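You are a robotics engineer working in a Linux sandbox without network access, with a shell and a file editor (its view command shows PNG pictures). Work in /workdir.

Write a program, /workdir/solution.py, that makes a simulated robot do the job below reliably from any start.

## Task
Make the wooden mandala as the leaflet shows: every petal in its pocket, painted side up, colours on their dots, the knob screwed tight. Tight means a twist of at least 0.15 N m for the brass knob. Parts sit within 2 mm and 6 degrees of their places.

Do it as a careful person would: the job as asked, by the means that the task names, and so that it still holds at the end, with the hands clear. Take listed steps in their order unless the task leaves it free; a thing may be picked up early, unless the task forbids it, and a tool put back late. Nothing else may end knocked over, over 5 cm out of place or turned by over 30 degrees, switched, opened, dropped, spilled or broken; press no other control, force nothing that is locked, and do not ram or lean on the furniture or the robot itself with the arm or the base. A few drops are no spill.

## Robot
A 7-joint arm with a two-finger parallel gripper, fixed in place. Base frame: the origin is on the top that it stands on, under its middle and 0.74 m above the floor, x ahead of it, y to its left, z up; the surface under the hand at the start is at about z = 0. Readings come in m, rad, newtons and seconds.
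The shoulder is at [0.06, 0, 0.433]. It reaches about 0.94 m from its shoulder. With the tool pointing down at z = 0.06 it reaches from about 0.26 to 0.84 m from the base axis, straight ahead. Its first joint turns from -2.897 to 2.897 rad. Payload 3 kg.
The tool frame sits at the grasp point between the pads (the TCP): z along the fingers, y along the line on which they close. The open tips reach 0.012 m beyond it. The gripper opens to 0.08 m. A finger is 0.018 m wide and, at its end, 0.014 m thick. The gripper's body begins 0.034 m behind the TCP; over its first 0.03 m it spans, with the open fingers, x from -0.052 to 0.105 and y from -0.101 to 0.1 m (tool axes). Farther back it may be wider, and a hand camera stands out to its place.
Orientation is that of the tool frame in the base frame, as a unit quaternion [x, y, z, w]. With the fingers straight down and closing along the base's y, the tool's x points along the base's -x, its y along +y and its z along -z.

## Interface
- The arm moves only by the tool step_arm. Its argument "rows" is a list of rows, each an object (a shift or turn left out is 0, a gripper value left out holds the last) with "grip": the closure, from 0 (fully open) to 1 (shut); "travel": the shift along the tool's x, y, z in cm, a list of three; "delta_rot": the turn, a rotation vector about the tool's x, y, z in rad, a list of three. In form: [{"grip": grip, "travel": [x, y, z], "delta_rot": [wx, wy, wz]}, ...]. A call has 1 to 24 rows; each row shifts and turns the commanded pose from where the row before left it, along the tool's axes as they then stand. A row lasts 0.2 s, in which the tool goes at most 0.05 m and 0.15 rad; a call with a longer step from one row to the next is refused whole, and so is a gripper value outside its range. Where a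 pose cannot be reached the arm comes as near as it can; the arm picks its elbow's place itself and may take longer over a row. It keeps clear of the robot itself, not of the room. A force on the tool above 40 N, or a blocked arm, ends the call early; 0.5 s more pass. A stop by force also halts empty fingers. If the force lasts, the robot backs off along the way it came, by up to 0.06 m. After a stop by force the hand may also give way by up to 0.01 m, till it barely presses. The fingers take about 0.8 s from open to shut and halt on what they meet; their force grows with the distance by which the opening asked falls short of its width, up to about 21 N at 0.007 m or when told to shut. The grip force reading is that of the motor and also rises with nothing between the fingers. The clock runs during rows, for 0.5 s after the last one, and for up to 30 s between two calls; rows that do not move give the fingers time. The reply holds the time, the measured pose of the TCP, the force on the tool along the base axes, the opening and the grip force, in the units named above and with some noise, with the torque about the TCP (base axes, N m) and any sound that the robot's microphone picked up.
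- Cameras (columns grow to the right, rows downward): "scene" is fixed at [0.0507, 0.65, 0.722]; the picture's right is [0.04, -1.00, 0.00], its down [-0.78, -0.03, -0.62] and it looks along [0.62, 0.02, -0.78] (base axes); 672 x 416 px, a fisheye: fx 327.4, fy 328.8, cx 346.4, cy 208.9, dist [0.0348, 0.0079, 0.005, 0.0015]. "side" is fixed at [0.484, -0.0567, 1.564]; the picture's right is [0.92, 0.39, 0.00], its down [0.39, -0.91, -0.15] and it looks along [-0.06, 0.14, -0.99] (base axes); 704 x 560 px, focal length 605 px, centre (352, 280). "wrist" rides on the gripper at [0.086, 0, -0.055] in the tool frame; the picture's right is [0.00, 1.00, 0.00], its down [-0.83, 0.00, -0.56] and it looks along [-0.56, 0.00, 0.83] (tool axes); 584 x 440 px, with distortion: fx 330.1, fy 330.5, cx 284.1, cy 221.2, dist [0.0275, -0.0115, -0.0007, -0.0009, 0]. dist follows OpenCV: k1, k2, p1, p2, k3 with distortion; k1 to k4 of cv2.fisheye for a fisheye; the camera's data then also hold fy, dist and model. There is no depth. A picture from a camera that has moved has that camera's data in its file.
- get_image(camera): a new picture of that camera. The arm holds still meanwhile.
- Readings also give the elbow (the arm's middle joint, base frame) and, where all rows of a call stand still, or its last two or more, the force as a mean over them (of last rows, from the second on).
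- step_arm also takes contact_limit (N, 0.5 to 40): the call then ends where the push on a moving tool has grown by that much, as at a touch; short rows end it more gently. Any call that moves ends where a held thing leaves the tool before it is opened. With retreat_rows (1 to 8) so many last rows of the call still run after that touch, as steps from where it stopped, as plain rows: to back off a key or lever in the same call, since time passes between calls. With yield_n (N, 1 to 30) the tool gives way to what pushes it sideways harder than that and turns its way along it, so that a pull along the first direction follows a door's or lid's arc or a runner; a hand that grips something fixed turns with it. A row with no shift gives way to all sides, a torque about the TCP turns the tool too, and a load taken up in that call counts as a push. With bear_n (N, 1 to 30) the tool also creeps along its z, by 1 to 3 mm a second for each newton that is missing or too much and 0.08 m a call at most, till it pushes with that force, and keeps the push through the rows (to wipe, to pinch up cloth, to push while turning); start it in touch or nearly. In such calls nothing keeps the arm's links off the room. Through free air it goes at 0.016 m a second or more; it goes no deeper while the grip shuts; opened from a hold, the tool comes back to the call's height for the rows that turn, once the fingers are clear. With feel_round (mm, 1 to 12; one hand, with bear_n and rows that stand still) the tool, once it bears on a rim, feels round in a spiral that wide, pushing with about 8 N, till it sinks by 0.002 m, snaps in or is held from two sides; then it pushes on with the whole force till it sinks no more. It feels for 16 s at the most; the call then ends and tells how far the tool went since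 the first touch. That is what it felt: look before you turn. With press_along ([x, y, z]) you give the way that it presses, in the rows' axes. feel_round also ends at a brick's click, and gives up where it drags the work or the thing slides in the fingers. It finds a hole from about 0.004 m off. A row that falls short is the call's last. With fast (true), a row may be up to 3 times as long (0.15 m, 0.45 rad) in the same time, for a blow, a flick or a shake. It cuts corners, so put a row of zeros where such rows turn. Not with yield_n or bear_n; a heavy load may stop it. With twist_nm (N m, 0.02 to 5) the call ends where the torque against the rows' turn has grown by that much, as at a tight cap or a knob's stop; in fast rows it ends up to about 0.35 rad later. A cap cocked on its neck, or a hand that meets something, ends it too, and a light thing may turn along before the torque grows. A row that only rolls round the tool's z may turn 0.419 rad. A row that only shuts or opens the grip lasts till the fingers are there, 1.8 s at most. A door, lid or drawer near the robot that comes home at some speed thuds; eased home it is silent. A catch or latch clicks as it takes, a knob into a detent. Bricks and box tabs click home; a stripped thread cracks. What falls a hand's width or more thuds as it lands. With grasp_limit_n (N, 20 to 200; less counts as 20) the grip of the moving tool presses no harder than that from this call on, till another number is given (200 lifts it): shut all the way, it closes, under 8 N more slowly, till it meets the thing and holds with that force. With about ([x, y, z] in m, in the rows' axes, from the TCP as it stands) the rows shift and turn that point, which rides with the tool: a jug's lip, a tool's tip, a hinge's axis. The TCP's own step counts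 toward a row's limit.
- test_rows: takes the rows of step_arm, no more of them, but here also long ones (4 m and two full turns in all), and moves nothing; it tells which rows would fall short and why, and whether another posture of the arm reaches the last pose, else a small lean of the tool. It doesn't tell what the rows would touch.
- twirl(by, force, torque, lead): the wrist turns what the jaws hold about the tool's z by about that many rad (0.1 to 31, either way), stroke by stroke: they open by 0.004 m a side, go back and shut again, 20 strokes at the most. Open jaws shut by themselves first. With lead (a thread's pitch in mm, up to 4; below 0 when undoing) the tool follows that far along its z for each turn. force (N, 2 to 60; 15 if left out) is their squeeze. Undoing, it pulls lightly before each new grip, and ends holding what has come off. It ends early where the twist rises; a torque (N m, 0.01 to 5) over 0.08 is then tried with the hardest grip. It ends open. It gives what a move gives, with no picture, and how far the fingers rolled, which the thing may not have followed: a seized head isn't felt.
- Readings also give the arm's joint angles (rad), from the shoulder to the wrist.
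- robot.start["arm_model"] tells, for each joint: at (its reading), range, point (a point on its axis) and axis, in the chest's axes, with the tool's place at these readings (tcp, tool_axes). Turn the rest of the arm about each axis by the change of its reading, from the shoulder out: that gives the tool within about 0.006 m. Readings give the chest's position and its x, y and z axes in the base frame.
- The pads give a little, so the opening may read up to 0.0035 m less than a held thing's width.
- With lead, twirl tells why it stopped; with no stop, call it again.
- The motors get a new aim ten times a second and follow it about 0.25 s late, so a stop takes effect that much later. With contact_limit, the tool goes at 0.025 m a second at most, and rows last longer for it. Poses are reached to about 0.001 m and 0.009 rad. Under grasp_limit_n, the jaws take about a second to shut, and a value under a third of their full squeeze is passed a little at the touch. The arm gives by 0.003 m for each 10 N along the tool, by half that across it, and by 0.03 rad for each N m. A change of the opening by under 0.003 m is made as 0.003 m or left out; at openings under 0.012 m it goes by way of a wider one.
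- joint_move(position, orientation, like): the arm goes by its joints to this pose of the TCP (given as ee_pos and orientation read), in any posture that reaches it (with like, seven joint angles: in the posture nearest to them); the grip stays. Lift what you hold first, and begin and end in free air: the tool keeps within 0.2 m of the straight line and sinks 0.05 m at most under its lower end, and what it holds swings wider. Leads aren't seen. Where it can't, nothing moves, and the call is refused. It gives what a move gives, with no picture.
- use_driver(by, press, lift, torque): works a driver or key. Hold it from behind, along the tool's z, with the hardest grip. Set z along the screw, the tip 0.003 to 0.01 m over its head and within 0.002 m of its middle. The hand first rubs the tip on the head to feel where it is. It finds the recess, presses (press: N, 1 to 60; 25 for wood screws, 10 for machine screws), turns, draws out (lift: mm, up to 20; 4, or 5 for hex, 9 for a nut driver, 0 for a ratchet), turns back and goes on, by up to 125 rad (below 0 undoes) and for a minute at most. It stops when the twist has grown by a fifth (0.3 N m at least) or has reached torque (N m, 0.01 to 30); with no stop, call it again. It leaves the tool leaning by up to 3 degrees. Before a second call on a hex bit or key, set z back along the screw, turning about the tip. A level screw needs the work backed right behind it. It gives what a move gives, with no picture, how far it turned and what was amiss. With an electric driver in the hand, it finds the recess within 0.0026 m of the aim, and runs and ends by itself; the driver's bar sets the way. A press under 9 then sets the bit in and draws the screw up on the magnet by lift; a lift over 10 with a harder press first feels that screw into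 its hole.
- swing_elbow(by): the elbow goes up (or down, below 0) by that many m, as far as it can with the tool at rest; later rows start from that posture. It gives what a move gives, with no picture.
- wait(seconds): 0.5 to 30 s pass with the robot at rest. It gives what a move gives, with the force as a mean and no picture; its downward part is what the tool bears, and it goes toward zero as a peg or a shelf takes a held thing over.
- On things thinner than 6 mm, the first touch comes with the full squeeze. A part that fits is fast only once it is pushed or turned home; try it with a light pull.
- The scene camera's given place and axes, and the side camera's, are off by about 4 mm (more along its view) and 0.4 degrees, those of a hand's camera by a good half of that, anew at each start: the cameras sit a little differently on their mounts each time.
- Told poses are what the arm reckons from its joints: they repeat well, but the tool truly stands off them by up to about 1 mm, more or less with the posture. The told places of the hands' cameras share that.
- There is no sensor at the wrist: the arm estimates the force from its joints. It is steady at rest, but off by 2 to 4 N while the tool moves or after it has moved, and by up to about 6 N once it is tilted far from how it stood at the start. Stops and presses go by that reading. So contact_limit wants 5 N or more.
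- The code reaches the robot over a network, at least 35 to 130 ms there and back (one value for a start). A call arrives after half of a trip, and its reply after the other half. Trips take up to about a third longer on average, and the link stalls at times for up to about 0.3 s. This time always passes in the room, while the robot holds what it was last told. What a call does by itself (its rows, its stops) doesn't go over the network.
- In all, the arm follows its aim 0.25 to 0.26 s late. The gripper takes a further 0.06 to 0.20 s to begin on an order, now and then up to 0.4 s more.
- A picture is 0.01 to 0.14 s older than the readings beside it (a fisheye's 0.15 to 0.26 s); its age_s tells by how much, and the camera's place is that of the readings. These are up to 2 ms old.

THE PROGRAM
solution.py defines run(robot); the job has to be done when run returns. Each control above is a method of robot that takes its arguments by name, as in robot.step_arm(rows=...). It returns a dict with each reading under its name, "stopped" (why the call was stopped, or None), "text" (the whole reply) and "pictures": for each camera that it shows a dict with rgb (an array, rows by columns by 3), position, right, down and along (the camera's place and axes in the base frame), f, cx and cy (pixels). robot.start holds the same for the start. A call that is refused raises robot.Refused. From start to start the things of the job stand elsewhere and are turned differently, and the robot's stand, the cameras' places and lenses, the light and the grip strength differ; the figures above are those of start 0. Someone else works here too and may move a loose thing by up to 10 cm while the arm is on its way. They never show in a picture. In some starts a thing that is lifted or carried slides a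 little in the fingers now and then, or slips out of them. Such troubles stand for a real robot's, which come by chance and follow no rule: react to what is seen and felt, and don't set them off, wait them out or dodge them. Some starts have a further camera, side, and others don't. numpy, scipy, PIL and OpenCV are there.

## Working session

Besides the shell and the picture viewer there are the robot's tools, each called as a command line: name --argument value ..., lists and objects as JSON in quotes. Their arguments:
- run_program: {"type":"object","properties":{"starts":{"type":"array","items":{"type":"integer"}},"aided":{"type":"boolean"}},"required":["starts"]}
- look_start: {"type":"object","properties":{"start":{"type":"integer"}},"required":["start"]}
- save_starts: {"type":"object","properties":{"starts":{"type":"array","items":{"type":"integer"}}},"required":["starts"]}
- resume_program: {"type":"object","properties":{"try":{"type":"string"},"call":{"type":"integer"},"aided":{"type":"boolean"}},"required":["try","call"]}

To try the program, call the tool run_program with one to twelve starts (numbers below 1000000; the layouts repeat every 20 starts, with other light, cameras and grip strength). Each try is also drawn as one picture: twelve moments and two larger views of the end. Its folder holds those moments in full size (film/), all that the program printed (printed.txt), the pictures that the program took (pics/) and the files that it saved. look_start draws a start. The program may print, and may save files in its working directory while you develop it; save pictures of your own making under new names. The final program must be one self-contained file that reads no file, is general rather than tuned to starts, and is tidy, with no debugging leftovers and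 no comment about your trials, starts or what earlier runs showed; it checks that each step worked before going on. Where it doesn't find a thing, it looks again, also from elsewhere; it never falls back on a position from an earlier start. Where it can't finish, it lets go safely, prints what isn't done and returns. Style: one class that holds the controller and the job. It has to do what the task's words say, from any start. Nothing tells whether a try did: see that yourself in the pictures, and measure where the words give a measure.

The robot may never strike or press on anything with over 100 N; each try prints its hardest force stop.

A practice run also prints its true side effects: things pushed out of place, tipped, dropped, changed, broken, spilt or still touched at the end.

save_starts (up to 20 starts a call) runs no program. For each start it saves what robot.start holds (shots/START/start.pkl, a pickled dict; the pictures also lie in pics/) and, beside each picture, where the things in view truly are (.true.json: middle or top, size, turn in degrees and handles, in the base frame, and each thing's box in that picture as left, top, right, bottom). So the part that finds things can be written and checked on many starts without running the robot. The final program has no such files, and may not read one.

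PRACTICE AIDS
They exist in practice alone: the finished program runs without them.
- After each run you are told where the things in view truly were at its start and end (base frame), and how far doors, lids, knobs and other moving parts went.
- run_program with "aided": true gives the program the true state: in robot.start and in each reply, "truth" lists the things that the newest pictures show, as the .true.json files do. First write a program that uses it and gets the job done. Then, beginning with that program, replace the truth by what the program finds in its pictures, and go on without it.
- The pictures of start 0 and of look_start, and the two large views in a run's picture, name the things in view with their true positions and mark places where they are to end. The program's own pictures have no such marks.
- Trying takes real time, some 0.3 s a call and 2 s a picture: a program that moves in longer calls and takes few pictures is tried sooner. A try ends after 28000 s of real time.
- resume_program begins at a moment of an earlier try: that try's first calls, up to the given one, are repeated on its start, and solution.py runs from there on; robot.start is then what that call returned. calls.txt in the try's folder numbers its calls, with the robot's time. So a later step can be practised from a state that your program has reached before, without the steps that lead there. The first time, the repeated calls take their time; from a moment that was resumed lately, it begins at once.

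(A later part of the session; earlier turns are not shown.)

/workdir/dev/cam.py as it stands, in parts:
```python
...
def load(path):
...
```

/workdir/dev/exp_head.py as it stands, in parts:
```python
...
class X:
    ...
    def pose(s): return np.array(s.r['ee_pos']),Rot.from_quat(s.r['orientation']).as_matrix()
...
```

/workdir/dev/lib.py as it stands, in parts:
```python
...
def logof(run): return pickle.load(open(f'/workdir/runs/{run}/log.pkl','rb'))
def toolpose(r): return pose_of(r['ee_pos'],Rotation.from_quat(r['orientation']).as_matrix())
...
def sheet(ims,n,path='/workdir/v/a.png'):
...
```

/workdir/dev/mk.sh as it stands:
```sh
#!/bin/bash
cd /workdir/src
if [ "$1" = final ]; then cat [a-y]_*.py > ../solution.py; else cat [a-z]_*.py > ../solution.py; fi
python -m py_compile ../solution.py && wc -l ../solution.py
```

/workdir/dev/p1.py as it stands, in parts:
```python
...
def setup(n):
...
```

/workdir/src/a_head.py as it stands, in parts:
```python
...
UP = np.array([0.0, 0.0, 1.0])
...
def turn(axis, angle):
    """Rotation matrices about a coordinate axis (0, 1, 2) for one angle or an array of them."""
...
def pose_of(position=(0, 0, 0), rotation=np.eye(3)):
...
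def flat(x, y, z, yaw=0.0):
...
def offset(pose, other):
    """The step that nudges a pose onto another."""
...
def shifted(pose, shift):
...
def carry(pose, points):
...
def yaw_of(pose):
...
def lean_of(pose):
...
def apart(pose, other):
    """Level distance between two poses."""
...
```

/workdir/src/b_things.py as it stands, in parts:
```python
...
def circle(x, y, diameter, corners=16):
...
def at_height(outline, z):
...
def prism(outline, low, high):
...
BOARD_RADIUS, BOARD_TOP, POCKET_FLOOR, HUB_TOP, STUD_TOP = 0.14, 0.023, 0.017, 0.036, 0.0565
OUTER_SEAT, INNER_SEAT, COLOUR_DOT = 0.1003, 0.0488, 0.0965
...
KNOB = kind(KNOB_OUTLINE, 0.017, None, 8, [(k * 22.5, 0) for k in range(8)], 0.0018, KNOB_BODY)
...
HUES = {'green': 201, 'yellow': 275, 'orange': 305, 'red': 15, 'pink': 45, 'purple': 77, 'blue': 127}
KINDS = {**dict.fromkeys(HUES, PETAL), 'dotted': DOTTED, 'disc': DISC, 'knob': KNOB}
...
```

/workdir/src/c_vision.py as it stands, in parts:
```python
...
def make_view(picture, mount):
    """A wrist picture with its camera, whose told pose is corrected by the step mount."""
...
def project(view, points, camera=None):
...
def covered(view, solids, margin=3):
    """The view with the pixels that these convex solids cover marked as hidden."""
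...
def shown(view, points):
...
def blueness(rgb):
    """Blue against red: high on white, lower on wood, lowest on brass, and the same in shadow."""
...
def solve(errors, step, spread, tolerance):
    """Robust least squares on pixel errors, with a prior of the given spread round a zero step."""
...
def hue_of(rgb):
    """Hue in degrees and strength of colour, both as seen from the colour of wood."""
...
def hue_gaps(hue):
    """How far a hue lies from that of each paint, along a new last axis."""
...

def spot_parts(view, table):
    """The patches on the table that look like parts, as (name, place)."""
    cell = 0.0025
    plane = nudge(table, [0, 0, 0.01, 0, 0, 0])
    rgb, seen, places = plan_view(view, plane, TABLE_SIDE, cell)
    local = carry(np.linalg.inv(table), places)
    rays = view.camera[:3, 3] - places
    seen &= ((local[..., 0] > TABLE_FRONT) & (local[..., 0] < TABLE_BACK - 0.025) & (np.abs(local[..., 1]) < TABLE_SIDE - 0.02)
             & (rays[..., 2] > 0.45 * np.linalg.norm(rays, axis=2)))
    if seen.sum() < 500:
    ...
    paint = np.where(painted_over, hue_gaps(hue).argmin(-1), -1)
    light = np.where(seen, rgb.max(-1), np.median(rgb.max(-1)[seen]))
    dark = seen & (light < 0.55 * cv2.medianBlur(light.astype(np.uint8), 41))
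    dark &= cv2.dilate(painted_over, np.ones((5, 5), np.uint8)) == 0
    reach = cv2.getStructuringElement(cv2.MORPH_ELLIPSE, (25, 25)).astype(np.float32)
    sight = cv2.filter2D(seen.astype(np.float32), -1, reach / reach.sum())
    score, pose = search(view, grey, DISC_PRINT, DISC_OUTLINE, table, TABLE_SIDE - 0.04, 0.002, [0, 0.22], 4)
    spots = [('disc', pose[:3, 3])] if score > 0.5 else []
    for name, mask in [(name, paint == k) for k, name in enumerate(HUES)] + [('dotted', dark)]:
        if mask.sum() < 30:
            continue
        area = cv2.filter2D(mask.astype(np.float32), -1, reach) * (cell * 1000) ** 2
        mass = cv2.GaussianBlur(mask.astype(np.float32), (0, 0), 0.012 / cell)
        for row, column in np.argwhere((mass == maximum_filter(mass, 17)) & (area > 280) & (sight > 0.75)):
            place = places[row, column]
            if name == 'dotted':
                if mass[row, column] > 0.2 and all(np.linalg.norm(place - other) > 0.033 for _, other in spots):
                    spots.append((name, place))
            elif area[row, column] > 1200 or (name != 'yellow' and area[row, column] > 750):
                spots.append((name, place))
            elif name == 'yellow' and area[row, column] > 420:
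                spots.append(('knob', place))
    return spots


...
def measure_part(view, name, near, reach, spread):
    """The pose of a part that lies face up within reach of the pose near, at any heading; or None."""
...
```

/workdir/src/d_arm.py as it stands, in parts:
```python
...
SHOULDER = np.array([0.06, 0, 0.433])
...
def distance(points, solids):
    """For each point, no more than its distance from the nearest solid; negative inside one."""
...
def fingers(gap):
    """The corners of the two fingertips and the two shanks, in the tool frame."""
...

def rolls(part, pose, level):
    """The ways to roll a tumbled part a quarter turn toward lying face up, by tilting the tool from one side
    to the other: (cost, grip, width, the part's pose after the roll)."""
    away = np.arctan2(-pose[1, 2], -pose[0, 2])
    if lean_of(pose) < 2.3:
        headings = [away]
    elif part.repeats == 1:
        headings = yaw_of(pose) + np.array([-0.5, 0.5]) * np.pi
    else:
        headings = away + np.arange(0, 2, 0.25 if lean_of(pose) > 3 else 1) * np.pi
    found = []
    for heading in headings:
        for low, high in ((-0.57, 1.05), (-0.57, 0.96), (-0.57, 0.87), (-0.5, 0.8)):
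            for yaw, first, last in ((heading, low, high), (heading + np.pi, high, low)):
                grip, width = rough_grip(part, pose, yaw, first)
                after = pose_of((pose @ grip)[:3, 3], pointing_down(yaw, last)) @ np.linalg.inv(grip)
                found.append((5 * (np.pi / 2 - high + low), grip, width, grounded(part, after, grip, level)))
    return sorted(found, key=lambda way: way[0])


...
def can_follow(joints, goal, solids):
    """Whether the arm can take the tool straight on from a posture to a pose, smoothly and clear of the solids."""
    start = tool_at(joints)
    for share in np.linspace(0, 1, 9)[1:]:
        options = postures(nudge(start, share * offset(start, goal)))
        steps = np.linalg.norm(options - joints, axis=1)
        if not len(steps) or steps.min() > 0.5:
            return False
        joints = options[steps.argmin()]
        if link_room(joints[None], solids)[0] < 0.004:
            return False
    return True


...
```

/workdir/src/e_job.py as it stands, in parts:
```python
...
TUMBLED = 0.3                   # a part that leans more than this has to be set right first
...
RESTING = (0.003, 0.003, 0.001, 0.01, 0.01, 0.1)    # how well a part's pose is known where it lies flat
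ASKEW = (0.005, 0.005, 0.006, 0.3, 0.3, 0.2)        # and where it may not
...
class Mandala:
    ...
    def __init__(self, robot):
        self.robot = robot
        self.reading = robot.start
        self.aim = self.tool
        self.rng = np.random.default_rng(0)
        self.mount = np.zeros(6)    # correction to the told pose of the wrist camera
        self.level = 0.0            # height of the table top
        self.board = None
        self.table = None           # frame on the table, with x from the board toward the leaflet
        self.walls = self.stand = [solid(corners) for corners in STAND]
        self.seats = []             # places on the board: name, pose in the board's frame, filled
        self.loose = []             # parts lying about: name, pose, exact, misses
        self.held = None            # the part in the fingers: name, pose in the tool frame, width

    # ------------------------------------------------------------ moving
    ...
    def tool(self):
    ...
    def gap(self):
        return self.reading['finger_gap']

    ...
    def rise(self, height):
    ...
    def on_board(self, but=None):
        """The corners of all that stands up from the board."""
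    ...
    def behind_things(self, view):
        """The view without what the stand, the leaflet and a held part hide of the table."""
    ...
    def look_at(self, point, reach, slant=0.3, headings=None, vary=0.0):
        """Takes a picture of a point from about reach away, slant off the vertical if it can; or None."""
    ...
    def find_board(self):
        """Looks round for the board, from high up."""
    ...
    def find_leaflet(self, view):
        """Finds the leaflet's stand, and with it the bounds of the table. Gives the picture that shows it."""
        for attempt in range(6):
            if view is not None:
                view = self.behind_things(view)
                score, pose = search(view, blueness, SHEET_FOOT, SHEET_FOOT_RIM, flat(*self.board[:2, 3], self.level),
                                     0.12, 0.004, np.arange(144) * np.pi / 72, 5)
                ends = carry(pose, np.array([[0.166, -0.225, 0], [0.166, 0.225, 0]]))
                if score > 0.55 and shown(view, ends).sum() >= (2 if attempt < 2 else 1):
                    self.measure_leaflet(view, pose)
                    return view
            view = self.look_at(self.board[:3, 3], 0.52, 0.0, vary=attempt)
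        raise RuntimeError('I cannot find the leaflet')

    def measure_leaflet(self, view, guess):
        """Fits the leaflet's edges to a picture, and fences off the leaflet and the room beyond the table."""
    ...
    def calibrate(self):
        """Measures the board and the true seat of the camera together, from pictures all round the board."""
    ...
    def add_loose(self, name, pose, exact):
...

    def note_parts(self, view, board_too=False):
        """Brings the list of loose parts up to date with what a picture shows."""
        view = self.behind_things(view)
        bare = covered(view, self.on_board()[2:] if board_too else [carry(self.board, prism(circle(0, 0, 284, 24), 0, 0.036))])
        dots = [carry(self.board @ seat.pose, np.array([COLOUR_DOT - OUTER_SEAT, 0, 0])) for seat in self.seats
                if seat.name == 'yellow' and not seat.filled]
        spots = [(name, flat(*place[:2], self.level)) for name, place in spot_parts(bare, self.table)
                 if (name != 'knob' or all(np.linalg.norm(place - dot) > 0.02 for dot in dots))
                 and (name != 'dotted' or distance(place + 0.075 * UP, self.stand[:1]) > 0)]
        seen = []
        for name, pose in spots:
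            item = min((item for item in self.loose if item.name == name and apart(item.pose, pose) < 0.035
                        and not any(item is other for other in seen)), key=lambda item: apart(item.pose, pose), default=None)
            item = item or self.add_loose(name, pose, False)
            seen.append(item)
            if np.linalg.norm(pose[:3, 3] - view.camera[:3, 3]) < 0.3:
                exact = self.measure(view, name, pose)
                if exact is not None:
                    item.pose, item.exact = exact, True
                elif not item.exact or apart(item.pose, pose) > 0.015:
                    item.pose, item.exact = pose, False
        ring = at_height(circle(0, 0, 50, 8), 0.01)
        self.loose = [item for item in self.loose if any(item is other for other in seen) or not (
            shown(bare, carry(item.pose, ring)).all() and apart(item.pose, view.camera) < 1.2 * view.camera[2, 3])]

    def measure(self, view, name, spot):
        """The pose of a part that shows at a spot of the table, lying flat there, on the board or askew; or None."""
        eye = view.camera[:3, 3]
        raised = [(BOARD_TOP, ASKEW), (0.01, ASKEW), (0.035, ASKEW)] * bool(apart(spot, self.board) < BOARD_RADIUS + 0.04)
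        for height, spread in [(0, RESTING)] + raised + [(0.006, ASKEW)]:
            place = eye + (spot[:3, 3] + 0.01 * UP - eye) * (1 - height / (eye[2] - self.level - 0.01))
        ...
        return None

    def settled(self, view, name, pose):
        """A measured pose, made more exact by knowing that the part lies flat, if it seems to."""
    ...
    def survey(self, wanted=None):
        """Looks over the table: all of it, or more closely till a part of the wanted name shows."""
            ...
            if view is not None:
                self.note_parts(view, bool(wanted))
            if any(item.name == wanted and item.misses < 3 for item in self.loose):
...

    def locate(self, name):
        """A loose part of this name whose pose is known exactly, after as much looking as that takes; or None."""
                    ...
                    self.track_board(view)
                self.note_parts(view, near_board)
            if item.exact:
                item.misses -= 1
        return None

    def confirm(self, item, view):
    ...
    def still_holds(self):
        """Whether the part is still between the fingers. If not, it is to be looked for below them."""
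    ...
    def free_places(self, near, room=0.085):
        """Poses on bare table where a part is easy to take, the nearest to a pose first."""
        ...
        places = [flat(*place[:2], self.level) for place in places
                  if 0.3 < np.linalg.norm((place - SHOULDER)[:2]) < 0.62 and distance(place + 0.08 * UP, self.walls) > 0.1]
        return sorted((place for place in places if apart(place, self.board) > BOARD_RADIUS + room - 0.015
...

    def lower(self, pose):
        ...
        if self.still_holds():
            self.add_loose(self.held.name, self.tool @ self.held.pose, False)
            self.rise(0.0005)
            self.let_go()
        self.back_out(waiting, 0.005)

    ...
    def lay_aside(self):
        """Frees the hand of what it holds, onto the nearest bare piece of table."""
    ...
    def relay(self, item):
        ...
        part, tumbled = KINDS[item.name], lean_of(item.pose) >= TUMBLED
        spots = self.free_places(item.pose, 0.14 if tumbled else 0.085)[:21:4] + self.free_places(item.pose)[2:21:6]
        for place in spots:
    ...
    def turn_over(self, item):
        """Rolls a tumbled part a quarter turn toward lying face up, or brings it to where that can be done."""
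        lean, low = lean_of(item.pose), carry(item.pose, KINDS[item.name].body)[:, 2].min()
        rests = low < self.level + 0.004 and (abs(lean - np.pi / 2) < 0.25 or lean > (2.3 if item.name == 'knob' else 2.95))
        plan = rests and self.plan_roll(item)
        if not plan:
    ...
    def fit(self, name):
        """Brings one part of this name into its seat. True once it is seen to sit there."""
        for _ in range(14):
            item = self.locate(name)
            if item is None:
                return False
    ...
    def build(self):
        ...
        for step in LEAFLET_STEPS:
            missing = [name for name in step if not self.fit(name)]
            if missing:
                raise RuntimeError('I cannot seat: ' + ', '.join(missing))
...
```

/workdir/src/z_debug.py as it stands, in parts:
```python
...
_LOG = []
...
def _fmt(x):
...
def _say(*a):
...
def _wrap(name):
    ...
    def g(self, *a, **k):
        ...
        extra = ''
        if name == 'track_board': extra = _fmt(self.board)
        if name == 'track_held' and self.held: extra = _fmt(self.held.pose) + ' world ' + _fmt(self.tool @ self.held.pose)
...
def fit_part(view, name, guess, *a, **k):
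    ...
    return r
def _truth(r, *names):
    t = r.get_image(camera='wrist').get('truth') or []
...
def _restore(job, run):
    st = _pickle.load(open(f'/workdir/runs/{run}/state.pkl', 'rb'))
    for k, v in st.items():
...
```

```bash
cd /workdir && sed -i 's/steps.min() > 0.5:/steps.min() > 0.8:/' src/d_arm.py && cd dev && python p4.py | awk 'NR<=16' | cut -c1-90 && (timeout 500 python p3.py 13 2 & timeout 500 python p3.py 6 11; wait)
```

```text
0.36 0 0.8 0.8 dq 2.5 min 1.9 True | 0.6 0.8 dq 2.5 min 1.9 True
0.36 45 0.5 1.0 dq 4.3 min 2.0 False | 0.5 0.9 dq 4.3 min 2.0 False
0.36 90 0.4 None | 0.4 None
0.36 135 0.5 1.0 dq 4.1 min 2.0 False | 0.5 0.9 dq 4.3 min 1.9 False
0.36 180 0.8 0.8 dq 2.5 min 1.9 True | 0.6 0.9 dq 2.6 min 1.9 False
0.36 225 0.8 0.6 dq 4.3 min 2.0 False | 0.8 0.6 dq 4.3 min 1.9 False
0.36 270 None 0.5 | None 0.5
0.36 315 0.8 0.6 dq 4.3 min 1.9 False | 0.8 0.6 dq 4.1 min 2.0 False
0.45 0 0.6 0.7 dq 2.8 min 1.8 True | 0.6 0.8 dq 2.5 min 1.7 True
0.45 45 0.4 0.9 dq 4.0 min 1.9 True | 0.4 0.9 dq 4.5 min 1.9 False
0.45 90 0.3 None | 0.4 None
0.45 135 0.5 0.9 dq 4.3 min 1.9 False | 0.4 0.9 dq 4.0 min 1.9 False
0.45 180 0.7 0.7 dq 2.5 min 1.7 True | 0.6 0.7 dq 2.8 min 1.7 True
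0.45 225 0.7 0.6 dq 4.5 min 1.9 False | 0.7 0.6 dq 4.0 min 1.8 False
0.45 270 None 0.5 | None 0.5
0.45 315 0.7 0.6 dq 3.9 min 1.9 False | 0.7 0.6 dq 4.3 min 1.8 False
6 red: RELAY 3.14 to [0.3583 0.294 ] > roll 180>92 drop 0 dq 2.5 c 2.3; roll 90>7 drop 6 dq 2.5 c 2.6;  3s
13 red: RELAY 2.54 to [0.044 0.401] > roll 180>97 drop 0 dq 2.4 c 2.5; roll 90>7 drop 6 dq 3.9 c 2.7;  5s
6 green: RELAY 3.14 to [-0.0943 -0.4414] > roll 180>92 drop 0 dq 2.6 c 2.3; roll 90>7 drop 6 dq 2.5 c 2.6;  12s
13 green: RELAY 2.99 to [0.044 0.401] > roll 180>97 drop 0 dq 2.3 c 2.5; roll 90>7 drop 6 dq 2.2 c 2.7;  10s
13 dotted: roll 180>106 drop 1 dq 4.8 c 3.4; RELAY 1.57 to [0.084 0.481] > roll 90>7 drop 5 dq 2.4 c 2.6;  2s
6 dotted: RELAY 3.14 to [0.2734 0.2657] > roll 180>97 drop 3 dq 4.3 c 2.9; roll 90>7 drop 5 dq 4.3 c 3.0;  4s
6 dotted: RELAY 3.14 to [0.3583 0.294 ] > roll 180>97 drop 3 dq 2.2 c 2.6; roll 90>7 drop 5 dq 2.1 c 2.6;  3s
13 dotted: RELAY 3.14 to [0.084 0.441] > roll 180>97 drop 3 dq 2.2 c 2.7; roll 90>7 drop 5 dq 2.2 c 2.6;  5s
6 disc: roll 180>92 drop 0 dq 2.5 c 1.8; roll 90>7 drop 7 dq 2.3 c 2.1;  4s
13 disc: roll 180>97 drop 0 dq 2.7 c 2.7; roll 90>2 drop 10 dq 2.4 c 2.2;  6s
6 knob: roll 180>97 drop 2 dq 2.3 c 2.6; roll 90>16 drop 6 dq 2.2 c 2.8;  4s
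11 red: roll 180>106 drop 0 dq 4.3 c 3.6; RELAY 1.57 to [0.041 0.387] > roll 90>7 drop 6 dq 2.5 c 2.8;  4s
11 green: RELAY 3.14 to [ 0.081 -0.333] > roll 180>92 drop 0 dq 2.4 c 2.5; roll 90>7 drop 6 dq 2.6 c 2.7;  7s
11 dotted: RELAY 3.14 to [0.041 0.387] > roll 180>97 drop 3 dq 2.2 c 2.7; roll 90>7 drop 5 dq 2.1 c 2.8;  5s
11 dotted: roll 180>97 drop 3 dq 3.3 c 2.7; roll 90>7 drop 5 dq 3.3 c 2.7;  1s
11 disc: roll 180>92 drop 0 dq 2.4 c 2.0; roll 90>7 drop 7 dq 2.4 c 2.4;  5s
11 knob: roll 180>97 drop 2 dq 2.7 c 2.8; roll 90>7 drop 9 dq 2.6 c 2.8;  5s
13 knob: RELAY 3.14 to [0.044 0.401] > roll 180>97 drop 2 dq 2.8 c 2.8; roll 90>7 drop 9 dq 2.8 c 2.8;  29s
2 red: RELAY 3.14 to [0.523 0.018] > roll 180>92 drop 0 dq 2.2 c 2.2; roll 90>7 drop 6 dq 2.0 c 2.4;  3s
2 green: RELAY 2.99 to [0.523 0.018] > roll 180>92 drop 0 dq 2.3 c 2.2; roll 90>7 drop 6 dq 2.2 c 2.5;  4s
2 dotted: roll 180>97 drop 3 dq 2.4 c 2.4; roll 90>7 drop 5 dq 2.4 c 2.4;  0s
2 dotted: RELAY 2.84 to [0.563 0.018] > roll 180>97 drop 3 dq 2.4 c 2.7; roll 90>7 drop 5 dq 2.3 c 2.6;  4s
2 disc: roll 180>97 drop 0 dq 4.1 c 2.8; RELAY 1.57 to [0.523 0.018] > roll 90>7 drop 7 dq 2.4 c 2.2;  4s
2 knob: RELAY 2.84 to [0.523 0.018] > roll 180>97 drop 1 dq 3.3 c 2.6; roll 90>7 drop 8 dq 3.3 c 2.7;  12s
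```

```bash
cd /workdir && cat > dev/EXP.py <<'EOF'
def _rest(name, pose, level):
    l = lean_of(pose); want = round(l / (np.pi / 2)) * np.pi / 2; ax = np.cross(UP, pose[:3, 2]); ax /= np.linalg.norm(ax) + 1e-9
    part = KINDS[name]; c = carry(pose, part.centre); R = Rotation.from_rotvec(ax * (want - l)).as_matrix() @ pose[:3, :3]
    p = pose_of(c - R @ part.centre, R)
    return shifted(p, (level - carry(p, part.body)[:, 2].min()) * UP)
def experiment(job, r):
    job.rise(max(0.0, 0.42 - job.tool[2, 3]))
    view, job.board = job.find_board()
    view = job.find_leaflet(view)
    job.calibrate(); job.measure_leaflet(view, job.table); job.survey()
    data = []
    for name, count in (('green', 2), ('yellow', 1), ('dotted', 1), ('disc', 2), ('knob', 2), ('dotted', 2), ('orange', 1)):
        item = job.locate(name); part = KINDS[name]
        item.pose = item.pose @ pose_of((0, 0, part.height), turn(0, np.pi))
        job.confirm = lambda item, view: True
        for _ in range(4):
            before = lean_of(item.pose)
            job.turn_over(item)
            if job.still_holds(): job.lay_aside()
            if any(item is o for o in job.loose): _say('NOT TAKEN'); break
            item = job.loose[-1]; item.pose = _rest(name, item.pose, job.level); item.exact = True
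            c = carry(item.pose, part.centre); n0 = len(_LOG)
            rolled = lean_of(item.pose) < before - 1
            for h in (0, 2.1, 4.2) if rolled else (0,):
                job.look_at(c, 0.2, 0.6, h + np.array([0, -0.5, 0.5]))
            t = _LOG[-1][3]; t = t['things'] if isinstance(t, dict) else t
            t = min(t, key=lambda x: np.linalg.norm(np.array(x['centre']) - c))
            _say('STATE', name, _fmt(item.pose), np.round(c, 3), t['name'], t['centre'], t['yaw'], t['tilt'], 'pics', n0, len(_LOG))
            item.pose = shifted(item.pose, (np.array(t['centre']) - carry(item.pose, np.array([0, 0, part.height / 2]))) * [1, 1, 0])
            if rolled: data.append((name, item.pose, t, n0, len(_LOG))); count -= 1
            if not count: break
        item.name = item.name; item.misses = 5
        del job.confirm
    _pickle.dump(data, open('data.pkl', 'wb'))
EOF
dev/mk.sh
```

```text
1622 ../solution.py
```

run_program --starts '[60]' --aided true

```text
start 60: the program ran to its end; ended at 341 s after 206 calls; force stops 0; side effects: none; picture: runs/025_start60/film.png
truly, at the start (base frame, m): red petal middle [0.562, 0.503, 0.008], turned -129.0 degrees; orange petal middle [0.289, -0.259, 0.008], turned -91.0 degrees; yellow petal middle [0.732, 0.198, 0.008], turned -78.0 degrees; green petal middle [0.372, -0.176, 0.008], turned -99.0 degrees; blue petal middle [0.797, 0.306, 0.008], turned 10.0 degrees; purple petal middle [0.24, -0.04, 0.008], turned -29.0 degrees; pink petal middle [0.511, 0.371, 0.008], turned 155.0 degrees; dotted petal middle [0.434, 0.302, 0.01], turned 17.0 degrees; dotted petal middle [0.338, -0.095, 0.01], turned -91.0 degrees; dotted petal middle [0.647, 0.15, 0.01], turned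 53.0 degrees; dotted petal middle [0.227, -0.184, 0.01], turned -15.0 degrees; dotted petal middle [0.621, 0.401, 0.01], turned -19.0 degrees; dotted petal middle [0.492, -0.335, 0.01], turned 22.0 degrees; dotted petal middle [0.829, 0.122, 0.01], turned -34.0 degrees; scalloped disc middle [0.177, -0.344, 0.006], turned -151.0 degrees; brass knob middle [0.391, -0.379, 0.009], turned -41.0 degrees
truly, at the end (base frame, m): red petal middle [0.562, 0.503, 0.008], turned -129.0 degrees; orange petal middle [0.289, -0.259, 0.008], turned -91.0 degrees; yellow petal middle [0.664, 0.258, 0.008], turned -75.0 degrees; green petal middle [0.579, 0.24, 0.008], turned -36.0 degrees; blue petal middle [0.797, 0.306, 0.008], turned 10.0 degrees; purple petal middle [0.24, -0.04, 0.008], turned -29.0 degrees; pink petal middle [0.511, 0.371, 0.008], turned 155.0 degrees; dotted petal middle [0.434, 0.302, 0.01], turned 17.0 degrees; dotted petal middle [0.338, -0.095, 0.01], turned -91.0 degrees; dotted petal middle [0.293, 0.256, 0.011], turned 54.0 degrees; dotted petal middle [0.227, -0.184, 0.01], turned -15.0 degrees; dotted petal middle [0.621, 0.401, 0.01], turned -19.0 degrees; dotted petal middle [0.492, -0.335, 0.01], turned 22.0 degrees; dotted petal middle [0.829, 0.122, 0.01], turned -34.0 degrees; scalloped disc middle [0.371, 0.394, 0.006], turned -157.0 degrees; brass knob middle [0.391, -0.379, 0.009], turned -41.0 degrees
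```

```bash
cd /workdir && grep "STATE\|NOT TAKEN\|call [0-9]* [a-z_]* \[\|shut\|Error\|REFUSED\|> relay" runs/025_start60/trace.txt | sed 's/  */ /g; s/F \[.*gap//; s/.mean force: [^]]*\].,//' | cut -c1-150
```

```text
 > relay {name=green pose=<372.3 -175.8 16.1 y-98.9 l180.0> exact=True misses=0} @38.7
 shut 0.0413 29.9
STATE green <579.2 252.6 16.2 y-98.9 l180.0> [0.58 0.256 0.008] green petal [0.579, 0.252, 0.008] -99.0 0 pics 13 14
 shut 0.0604 30.4
STATE green <581.0 252.0 20.8 y-98.9 l90.0> [0.589 0.254 0.021] green petal [0.584, 0.244, 0.019] -99.0 90 pics 15 18
 shut 0.0419 29.5
STATE green <584.5 244.5 0.2 y-99.1 l0.0> [0.585 0.247 0.008] green petal [0.579, 0.24, 0.008] -36.0 180 pics 19 22
 > relay {name=yellow pose=<733.0 199.1 16.2 y-77.8 l180.0> exact=True misses=0} @144.3
 shut 0.0 23.9
NOT TAKEN
 > relay {name=dotted pose=<647.6 150.7 19.2 y53.2 l180.0> exact=True misses=0} @162.2
 shut 0.0228 30.2
STATE dotted <296.5 253.7 19.2 y53.0 l180.0> [0.295 0.251 0.01 ] dotted petal [0.295, 0.253, 0.01] 52.0 0 pics 25 26
 shut 0.0535 30.0
STATE dotted <296.4 252.0 11.6 y53.3 l90.0> [0.287 0.255 0.012] dotted petal [0.293, 0.256, 0.011] 54.0 90 pics 27 30
 > relay {name=disc pose=<177.4 -343.9 12.2 y3.9 l180.0> exact=True misses=0} @229.0
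 shut 0.0558 29.8
STATE disc <381.6 394.9 12.2 y138.6 l180.0> [0.382 0.395 0.006] scalloped disc [0.382, 0.395, 0.006] -18.0 0 pics 32 33
 shut 0.0564 29.7
STATE disc <378.2 394.7 29.4 y95.1 l90.0> [0.372 0.394 0.029] scalloped disc [0.372, 0.394, 0.029] -85.0 90 pics 34 37
 shut 0.0561 29.3
STATE disc <372.0 394.0 0.2 y51.5 l0.0> [0.372 0.394 0.006] scalloped disc [0.371, 0.394, 0.006] -157.0 180 pics 38 41
 > relay {name=knob pose=<389.8 -378.5 17.2 y0.1 l180.0> exact=True misses=0} @340.7
NOT TAKEN
 > relay {name=dotted pose=<492.0 -334.6 19.2 y22.4 l180.0> exact=True misses=0} @340.7
NOT TAKEN
 > relay {name=orange pose=<289.5 -258.6 16.2 y-91.4 l180.0> exact=True misses=0} @340.7
NOT TAKEN
```

```bash
cd /workdir/dev && cat > crop.py <<'EOF'
exec(open('/workdir/dev/lib.py').read())
ims=[]
for a in sys.argv[1:]:
    if '_' in a: L=logof(a)
    else: ims.append(np.asarray(L[int(a)][2]['rgb'])[110:330,150:420])
sheet(ims,min(5,len(ims)))
EOF
python crop.py 025_start60 15 16 17 19 20 27 28 29 34 35 36 38 39 40 25
```

```text
(no output)
```

View /workdir/v/a.png

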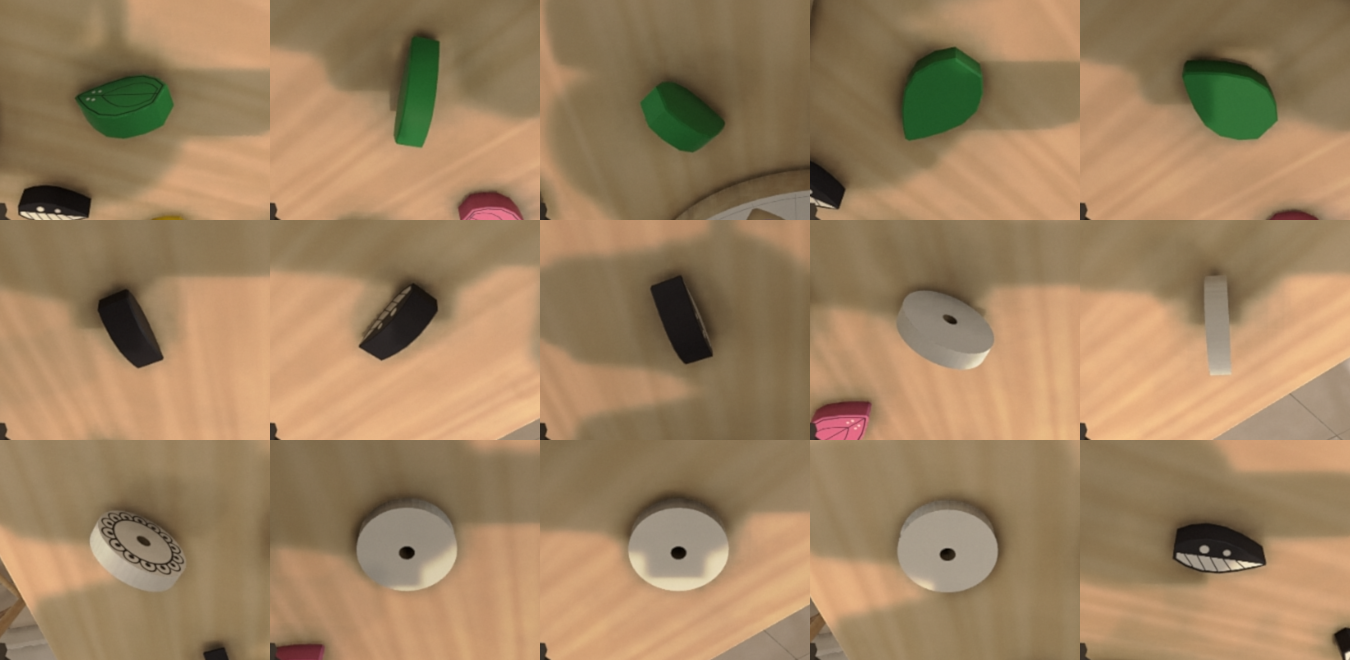

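```bash
cd /workdir && cat >> src/c_vision.py <<'EOF'


def colour_mask(rgb, seen, name):
    """Where a picture has the colour of a part's body."""
    if name in HUES:
        hue, strength = hue_of(rgb)
        return seen & (strength > 0.3) & (hue_gaps(hue).argmin(-1) == list(HUES).index(name))
    if name == 'dotted':
        return seen & (rgb.max(-1) < 0.42 * np.median(rgb.max(-1)[seen]))
    ratio = blueness(rgb) / np.median(blueness(rgb)[seen])
    return seen & (ratio > 1.17 if name == 'disc' else ratio < 0.72)


BEARINGS = turn(2, np.arange(24) * np.pi / 12)[:, :2, 0]


def patch_extents(view, name, point):
    """How far the patch of a part's colour that is nearest to a point reaches along each of the BEARINGS,
    in pixels, and which of these ends are not cut off; or None."""
    centre, scale = project(view, point), view.focal[0] / np.linalg.norm(point - view.camera[:3, 3])
    rows, columns = np.indices(view.hidden.shape)
    away = np.hypot(columns - centre[0], rows - centre[1]) / scale
    seen = (view.hidden == 0) & (away < 0.09)
    if seen.sum() < 2000:
        return None
    mask = colour_mask(cv2.GaussianBlur(view.rgb, (0, 0), 0.8), seen, name).astype(np.uint8)
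    count, labels = cv2.connectedComponents(cv2.morphologyEx(mask, cv2.MORPH_OPEN, np.ones((3, 3), np.uint8)))
    patches = [labels == k for k in np.flatnonzero(np.bincount(labels.ravel())[1:] > 2.2e-4 * scale ** 2) + 1]
    if not patches:
        return None
    patch = min(patches, key=lambda patch: away[patch].mean())
    reach = np.c_[columns[patch], rows[patch]] @ BEARINGS.T
    cut = cv2.dilate((~seen).astype(np.uint8), np.ones((5, 5), np.uint8))[patch]
    return reach.max(0) + 0.3, cut[reach.argmax(0)] == 0


def outline_errors(part, pose, sightings):
    """By how many pixels a part's outline passes its patches, in pictures given as (view, extents, whole)."""
    body = carry(pose, part.body)
    return np.concatenate([((project(view, body) @ BEARINGS.T).max(0) - extents)[whole] for view, extents, whole in sightings])


def fit_body(part, point, sightings):
    """The pose in which a part near a point best fills its patches: (share of the outlines that fits, pose).

    A part with parallel faces may come out with the wrong one up."""
    def placed(axes, step):
        axes = cv2.Rodrigues(step[3:])[0] @ axes
        return pose_of(point + step[:3] - axes @ part.centre, axes)

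    spread, found = np.array([0.05] * 3 + [0.5] * 3), []
    for roll in (0, np.pi / 2) + (np.pi,) * (part is KNOB):
        for yaw in np.arange(8 if part.repeats == 1 or roll == np.pi / 2 else 1) * np.pi / 4:
            axes, step = turn(2, yaw) @ turn(0, roll), np.zeros(6)
            for tolerance in (20, 4, 1):
                step = solve(lambda s: outline_errors(part, placed(axes, s), sightings), step, spread, tolerance)
            errors = outline_errors(part, placed(axes, step), sightings)
            found.append((np.log1p(errors ** 2).mean(), (np.abs(errors) < 2).mean(), placed(axes, step)))
    return min(found, key=lambda fit: fit[0])[1:]


def flipped(part, pose):
    """The pose in which a part fills the same space with its other face up."""
    return pose @ pose_of((0, 0, part.height), turn(0, np.pi))
EOF
cd dev && cat > t1.py <<'EOF'
from lib import *
run=sys.argv[1]; L=logof(run); st=pickle.load(open(f'/workdir/runs/{run}/state.pkl','rb')); data=pickle.load(open(f'/workdir/runs/{run}/data.pkl','rb')); ims=[]
for name,pose,t,a,b in data:
    part=KINDS[name]; c=np.r_[t['centre'][:2],0.01]+[.01,-.008,0]; S=[]
    for k in range(a,b):
        v=make_view(L[k][2],st['mount']); v=covered(v,[carry(toolpose(L[k][1]),f) for f in fingers(L[k][1]['finger_gap'])],4)
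        e=patch_extents(v,name,c)
        if e: S.append((v,*e))
    for sub in (S[:1],S[:2],S):
        t0=time.time(); q,p=fit_body(part,c,sub); e=outline_errors(part,p,sub)
        print(name,len(sub),f'{q:.2f}',np.round(carry(p,np.array([0,0,part.height/2]))*1e3,1),f'yaw {np.degrees(yaw_of(p)):.0f} lean {np.degrees(lean_of(p)):.0f} x.z {p[2,0]:.2f} low {carry(p,part.body)[:,2].min()*1e3:.1f} mean {e.mean():.2f} sd {e.std():.2f}',t['centre'],t['yaw'],t['tilt'],f'{time.time()-t0:.1f}s')
EOF
python t1.py 025_start60
```

```text
green 1 1.00 [585.3 244.4  18.3] yaw -98 lean 92 x.z -0.43 low -0.3 mean -0.04 sd 0.39 [0.584, 0.244, 0.019] -99.0 90 0.2s
green 2 0.98 [585.2 244.3  18. ] yaw -99 lean 91 x.z -0.43 low -0.4 mean 0.25 sd 0.59 [0.584, 0.244, 0.019] -99.0 90 0.3s
green 3 0.99 [584.8 244.3  18.4] yaw -99 lean 90 x.z -0.44 low 0.0 mean 0.32 sd 0.65 [0.584, 0.244, 0.019] -99.0 90 0.4s
green 1 1.00 [579.2 240.4   8.7] yaw -36 lean 2 x.z -0.04 low -0.4 mean -0.04 sd 0.44 [0.579, 0.24, 0.008] -36.0 180 0.2s
green 2 1.00 [579.8 240.5   7.4] yaw -36 lean 2 x.z 0.01 low -1.2 mean -0.05 sd 0.60 [0.579, 0.24, 0.008] -36.0 180 0.3s
green 3 1.00 [579.7 240.2   7.7] yaw -36 lean 1 x.z 0.00 low -0.5 mean 0.01 sd 0.59 [0.579, 0.24, 0.008] -36.0 180 0.4s
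dotted 1 0.96 [295.8 257.    2.4] yaw 55 lean 94 x.z 0.07 low -10.4 mean -0.17 sd 0.77 [0.293, 0.256, 0.011] 54.0 90 0.2s
dotted 2 0.88 [293.2 256.    7.5] yaw 54 lean 90 x.z 0.01 low -4.1 mean -0.19 sd 1.13 [0.293, 0.256, 0.011] 54.0 90 0.3s
dotted 3 0.89 [292.5 255.1   9.2] yaw 53 lean 90 x.z -0.00 low -2.3 mean 0.08 sd 1.25 [0.293, 0.256, 0.011] 54.0 90 0.4s
disc 1 1.00 [373.5 394.2  27.3] yaw 95 lean 90 x.z -0.06 low -1.9 mean -0.01 sd 0.30 [0.372, 0.394, 0.029] -85.0 90 0.1s
disc 2 0.81 [372.8 393.8  28.1] yaw 96 lean 89 x.z 0.12 low -1.0 mean 1.08 sd 1.68 [0.372, 0.394, 0.029] -85.0 90 0.2s
disc 3 0.53 [372.8 393.8  28.1] yaw 96 lean 89 x.z -0.16 low -1.1 mean 7.12 sd 9.50 [0.372, 0.394, 0.029] -85.0 90 0.2s
disc 1 0.92 [371.7 395.1   7.2] yaw -5 lean 5 x.z -0.01 low -1.2 mean 0.34 sd 1.18 [0.371, 0.394, 0.006] -157.0 180 0.1s
disc 2 0.90 [371.9 396.2   7.1] yaw -6 lean 8 x.z 0.00 low -3.1 mean 0.22 sd 1.18 [0.371, 0.394, 0.006] -157.0 180 0.2s
disc 3 0.82 [371.9 395.5   7. ] yaw -3 lean 6 x.z 0.05 low -2.2 mean 0.97 sd 1.55 [0.371, 0.394, 0.006] -157.0 180 0.2s
```

```bash
cd /workdir && python - <<'EOF'
p='src/c_vision.py'; s=open(p).read()
a=s.index("def colour_mask("); b=s.index("BEARINGS =")
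cm=s[a:b]; s=s[:a]+s[b:]
s=s.replace("def spot_parts(view, table):", cm+"def spot_parts(view, table, wanted=None):")
s=s.replace('''    """The patches on the table that look like parts, as (name, place)."""''','''    """The patches on the table that look like parts, as (name, place). If none looks like the wanted part
    lying face up, the patches of its colour come last."""''')
s=s.replace('''    for name, mask in [(name, paint == k) for k, name in enumerate(HUES)] + [('dotted', dark)]:
        if mask.sum() < 30:
            continue
        area = cv2.filter2D(mask.astype(np.float32), -1, reach) * (cell * 1000) ** 2
        mass = cv2.GaussianBlur(mask.astype(np.float32), (0, 0), 0.012 / cell)
        for row, column in np.argwhere((mass == maximum_filter(mass, 17)) & (area > 280) & (sight > 0.75)):
            place = places[row, column]
            if name == 'dotted':
                if mass[row, column] > 0.2 and all(np.linalg.norm(place - other) > 0.033 for _, other in spots):
                    spots.append((name, place))
            elif area[row, column] > 1200 or (name != 'yellow' and area[row, column] > 750):
                spots.append((name, place))
            elif name == 'yellow' and area[row, column] > 420:
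                spots.append(('knob', place))
    return spots
''','''
    def patches(mask):
        if mask.sum() < 30:
            return []
        area = cv2.filter2D(mask.astype(np.float32), -1, reach) * (cell * 1000) ** 2
        mass = cv2.GaussianBlur(mask.astype(np.float32), (0, 0), 0.012 / cell)
        peaks = (mass == maximum_filter(mass, 17)) & (mass > 0.2) & (area > 280) & (sight > 0.75)
        return zip(places[peaks], area[peaks])

    for k, name in enumerate(HUES):
        for place, area in patches(paint == k):
            if area > (1200 if name == 'yellow' else 750):
                spots.append((name, place))
            elif name == 'yellow' and area > 420:
                spots.append(('knob', place))
    for place, _ in patches(dark):
        if all(np.linalg.norm(place - other) > 0.033 for _, other in spots):
            spots.append(('dotted', place))
    if wanted not in [None, 'dotted'] + [name for name, _ in spots]:
        off_board = np.linalg.norm(local[..., :2], axis=2) > (wanted == 'disc') * (BOARD_RADIUS + 0.02)
        spots += [(wanted, place) for place, area in patches(colour_mask(rgb, seen, wanted) & off_board)
                  if area > 0.3 * 1e6 * ConvexHull(KINDS[wanted].outline).volume]
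    return spots
''')
s=s.replace("ratio > 1.17","ratio > 1.15")
open(p,'w').write(s)

p='src/e_job.py'; s=open(p).read()
a=s.index("    def note_parts(self"); b=s.index("    def measure(self, view")
s=s[:a]+'''    def note_parts(self, view, board_too=False, wanted=None):
        """Brings the list of loose parts up to date with what a picture shows."""
        view = self.behind_things(view)
        bare = covered(view, self.on_board()[2:] if board_too else [carry(self.board, prism(circle(0, 0, 284, 24), 0, 0.036))])
        dots = [carry(self.board @ seat.pose, np.array([COLOUR_DOT - OUTER_SEAT, 0, 0])) for seat in self.seats
                if seat.name == 'yellow' and not seat.filled]
        spots = [(name, flat(*place[:2], self.level)) for name, place in spot_parts(bare, self.table, wanted)
                 if (name != 'knob' or all(np.linalg.norm(place - dot) > 0.02 for dot in dots))
                 and (name != 'dotted' or distance(place + 0.075 * UP, self.stand[:1]) > 0)]
        seen = []
        for name, pose in spots:
            if any(other.exact and other.name != name and apart(other.pose, pose) < 0.015 for other in seen):
                continue
            item = min((item for item in self.loose if item.name == name and apart(item.pose, pose) < 0.035
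                        and not any(item is other for other in seen)), key=lambda item: apart(item.pose, pose), default=None)
            item = item or self.add_loose(name, pose, False)
            seen.append(item)
            if np.linalg.norm(pose[:3, 3] - view.camera[:3, 3]) < 0.3:
                exact = self.measure(view, name, pose)
                if exact is not None:
                    item.pose, item.exact = exact, True
                elif not item.exact or apart(item.pose, pose) > 0.015 + 0.015 * (lean_of(item.pose) > TUMBLED):
                    item.pose, item.exact = pose, False
        ring = at_height(circle(0, 0, 50, 8), 0.01)
        self.loose = [item for item in self.loose if any(item is other for other in seen) or not (
            shown(bare, item.pose[:3, 3] + ring).all() and apart(item.pose, view.camera) < 1.2 * view.camera[2, 3])]

'''+s[b:]
s=s.replace("self.note_parts(view, bool(wanted))","self.note_parts(view, bool(wanted), wanted)")
s=s.replace('''                self.note_parts(view, near_board)
            if item.exact:
                item.misses -= 1
        return None
''','''                self.note_parts(view, near_board, name)
            if not item.exact and any(item is other for other in self.loose):
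                self.study(item)
            if item.exact:
                item.misses -= 1
        return None

    def sighting(self, item, view, point):
        """The outline of a part near a point as (view, extents, whole), without parts of like colour; or None."""
        alike = {'yellow', 'knob'} if item.name in ('yellow', 'knob') else {item.name}
        others = ([(seat.name, self.board @ seat.pose) for seat in self.seats if seat.filled]
                  + [(other.name, other.pose) for other in self.loose if other.exact and apart(other.pose, item.pose) > 0.015])
        view = self.behind_things(view)
        patch = patch_extents(covered(view, [carry(pose, KINDS[name].body) for name, pose in others if name in alike]),
                              item.name, point)
        return (view, *patch) if patch and patch[1].sum() >= 8 else None

    def study(self, item):
        """Finds out how a part lies, on whichever side, from its outlines in pictures from several sides."""
        part, point, sightings = KINDS[item.name], item.pose[:3, 3] + 0.012 * UP, []
        for heading in self.rng.uniform(0, 2 * np.pi) + 2.2 * np.arange(4):
            view = self.look_at(point, 0.2, 0.5, heading + np.array([0, -0.5, 0.5, -1, 1]))
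            sighting = view and self.sighting(item, view, point)
            if sighting:
                sightings.append(sighting)
                share, pose = fit_body(part, point, sightings)
                if len(sightings) > 1 and share > 1.3 - 0.22 * len(sightings):
                    break
        else:
            return
        if part is not KNOB:
            faces = [pose, flipped(part, pose)]
            prints = [measure_part(view, item.name, face, 0.004, ASKEW) for view, _, _ in sightings for face in faces
                      if face[:3, 2] @ (view.camera[:3, 3] - face[:3, 3]) > 0.08]
            pose = next((pose for pose in prints if pose is not None), None) if any(p is not None for p in prints) else \\
                max(faces, key=lambda face: face[:3, 2] @ (0.5 * self.facing * [1, 1, 0] - UP))
        item.pose, item.exact = at_rest(part, pose, self.level), True
''')
s=s.replace('''            pose = next((pose for pose in prints if pose is not None), None) if any(p is not None for p in prints) else \\
                max(faces, key=lambda face: face[:3, 2] @ (0.5 * self.facing * [1, 1, 0] - UP))
''','''            likelier = max(faces, key=lambda face: face[:3, 2] @ (0.5 * self.facing * [1, 1, 0] - UP))
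            pose = next((face for face in prints if face is not None), likelier)
''')
s=s.replace('''        view = self.behind_things(view)
        spread = (0.002, 0.002, 0.0003, 1e-3, 1e-3, 1e-3) if item.name == 'knob' else RESTING
        share, pose = fit_part(view, item.name, item.pose, spread, (8, 4, 2))
        step = offset(item.pose, pose)
        if share > 0.6 and np.linalg.norm(step[:3]) < 0.004 and np.linalg.norm(step[3:]) < 0.1:
            item.pose = self.settled(view, item.name, pose)
            return True
        item.exact = False
        self.note_parts(view, apart(item.pose, self.board) < BOARD_RADIUS + 0.06)
''','''        part, view = KINDS[item.name], self.behind_things(view)
        if lean_of(item.pose) >= TUMBLED:
            sighting = self.sighting(item, view, carry(item.pose, part.centre))
            if sighting and (np.abs(outline_errors(part, item.pose, [sighting])) < 5).mean() > 0.5:
                return True
        else:
            spread = (0.002, 0.002, 0.0003, 1e-3, 1e-3, 1e-3) if part is KNOB else RESTING
            share, pose = fit_part(view, item.name, item.pose, spread, (8, 4, 2))
            step = offset(item.pose, pose)
            if share > 0.6 and np.linalg.norm(step[:3]) < 0.004 and np.linalg.norm(step[3:]) < 0.1:
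                item.pose = self.settled(view, item.name, pose)
                return True
        item.exact = False
        self.note_parts(view, apart(item.pose, self.board) < BOARD_RADIUS + 0.06, item.name)
''')
s=s.replace('''            self.add_loose(self.held.name, self.tool @ self.held.pose, False)
            self.rise(0.0005)
''','''            self.add_loose(self.held.name, flat(*(self.tool @ self.held.pose)[:2, 3], self.level), False)
            self.facing = pose[:3, 2]
            self.rise(0.0005)
''')
s=s.replace('''        self.held = None            # the part in the fingers: name, pose in the tool frame, width
''','''        self.held = None            # the part in the fingers: name, pose in the tool frame, gap
        self.facing = UP            # where the print of the part last laid on the table faced
''')
s=s.replace("spots = self.free_places(item.pose, 0.14 if tumbled else 0.085)[:21:4] + self.free_places(item.pose)[2:21:6]",
"spots = self.free_places(item.pose, 0.13 if tumbled else 0.085)[:24:3] + self.free_places(item.pose)[1::4]")
s=s.replace("0.3 < np.linalg.norm((place - SHOULDER)[:2]) < 0.62","0.3 < np.linalg.norm((place - SHOULDER)[:2]) < 0.68")
s=s.replace('''        lean, low = lean_of(item.pose), carry(item.pose, KINDS[item.name].body)[:, 2].min()
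        rests = low < self.level + 0.004 and (abs(lean - np.pi / 2) < 0.25 or lean > (2.3 if item.name == 'knob' else 2.95))
''','''        lean, low = lean_of(item.pose), carry(item.pose, KINDS[item.name].body)[:, 2].min()
        rests = low < self.level + 0.004 and (abs(lean - np.pi / 2) < 0.25 or lean > (2.3 if item.name == 'knob' else 3.0))
''')
s=s.replace('''            missing = [name for name in step if not self.fit(name)]
''','''            put_off = [name for name in step if not self.fit(name)]
            missing = [name for name in put_off if not self.fit(name)]
''')
s=s.replace('''        """Brings one part of this name into its seat. True once it is seen to sit there."""
''','''        """Brings one part of this name into its seat. True once it is seen to sit there."""
        for item in self.loose:
            item.misses = min(item.misses, 1)
''')
open(p,'w').write(s)

p='src/d_arm.py'; s=open(p).read()
s=s.replace('''def rolls(part, pose, level):''','''def at_rest(part, pose, level):
    """A roughly measured pose, set square on the table if the part lies about flat or on its side there."""
    quarters = lean_of(pose) / (np.pi / 2)
    if abs(quarters - round(quarters)) > 0.1 or carry(pose, part.body)[:, 2].min() > level + 0.003:
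        return pose
    axis = turn(2, np.arctan2(pose[1, 2], pose[0, 2]))[:, 1]
    axes = cv2.Rodrigues(axis * (round(quarters) - quarters) * np.pi / 2)[0] @ pose[:3, :3]
    pose = pose_of(carry(pose, part.centre) - axes @ part.centre, axes)
    return shifted(pose, (level - carry(pose, part.body)[:, 2].min()) * UP)


def rolls(part, pose, level):''')
open(p,'w').write(s)
p='src/z_debug.py'; s=open(p).read()
s=s.replace("        if name == 'track_board':","        if name == 'study': extra = _fmt(a[0])\n        if name == 'track_board':")
s=s.replace("def _truth(","""_fb = fit_body
def fit_body(part, point, S):
    r = _fb(part, point, S)
    _say('  body', len(S), f'{r[0]:.2f}', np.round(carry(r[1], np.array([0, 0, part.height / 2])) * 1e3, 1), _fmt(r[1]))
    return r
def _truth(""")
open(p,'w').write(s)
EOF
cat > dev/EXP.py <<'EOF'
def _near(name):
    t = _LOG[-1][3]; t = t['things'] if isinstance(t, dict) else t
    return t
def _tell(job, item, tag):
    c = carry(item.pose, np.array([0, 0, KINDS[item.name].height / 2]))
    t = min([x for x in _near(item.name) if item.name in x['name']] or [None], key=lambda x: x and np.linalg.norm(np.array(x['centre']) - c))
    _say('STATE', tag, item.name, np.round(c * 1e3, 1), f'y{np.degrees(yaw_of(item.pose)):.0f} l{np.degrees(lean_of(item.pose)):.0f}', t and (t['centre'], t['yaw'], t['tilt']), 'pic', len(_LOG) - 1)
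def experiment(job, r):
    job.rise(max(0.0, 0.42 - job.tool[2, 3]))
    view, job.board = job.find_board()
    view = job.find_leaflet(view)
    job.calibrate(); job.measure_leaflet(view, job.table); job.survey()
    for name in ('knob', 'yellow', 'dotted', 'disc', 'red'):
        part = KINDS[name]; goal = 'down'; item = job.locate(name)
        for step in range(12):
            if item is None: _say('LOST'); break
            _tell(job, item, goal)
            lean = lean_of(item.pose)
            if goal == 'down' and lean > 2.3: goal = 'up'
            if goal == 'up' and lean < TUMBLED: break
            if goal == 'down':
                item.pose = flipped(part, item.pose)
                job.confirm = lambda item, view: True
            job.turn_over(item)
            if goal == 'down': del job.confirm; job.facing = -job.facing
            if job.still_holds(): job.lay_aside()
            if any(item is o for o in job.loose): _say('NOT TAKEN'); item.exact = False; item.pose = flat(*item.pose[:2, 3], job.level)
            else: item = job.loose[-1]
            others = [o for o in job.loose if o is not item and o.name == name]
            for o in others: o.misses = 3
            item = job.locate(name)
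EOF
dev/mk.sh; cd dev; python - <<'EOF'
exec(open('p1.py').read().split("if __name__")[0])
for n in range(20):
    r,j=setup(n); print(n,len(j.free_places(j.board,.13)),len(j.free_places(j.board)),end=' | ')
EOF
```

```text
1757 ../solution.py
0 4 23 | 1 18 43 | 2 8 26 | 3 4 26 | 4 15 32 | 5 25 39 | 6 20 40 | 7 18 40 | 8 5 23 | 9 1 19 | 10 3 23 | 11 14 26 | 12 6 29 | 13 13 36 | 14 2 20 | 15 21 35 | 16 8 25 | 17 4 31 | 18 4 20 | 19 15 35 | 
```

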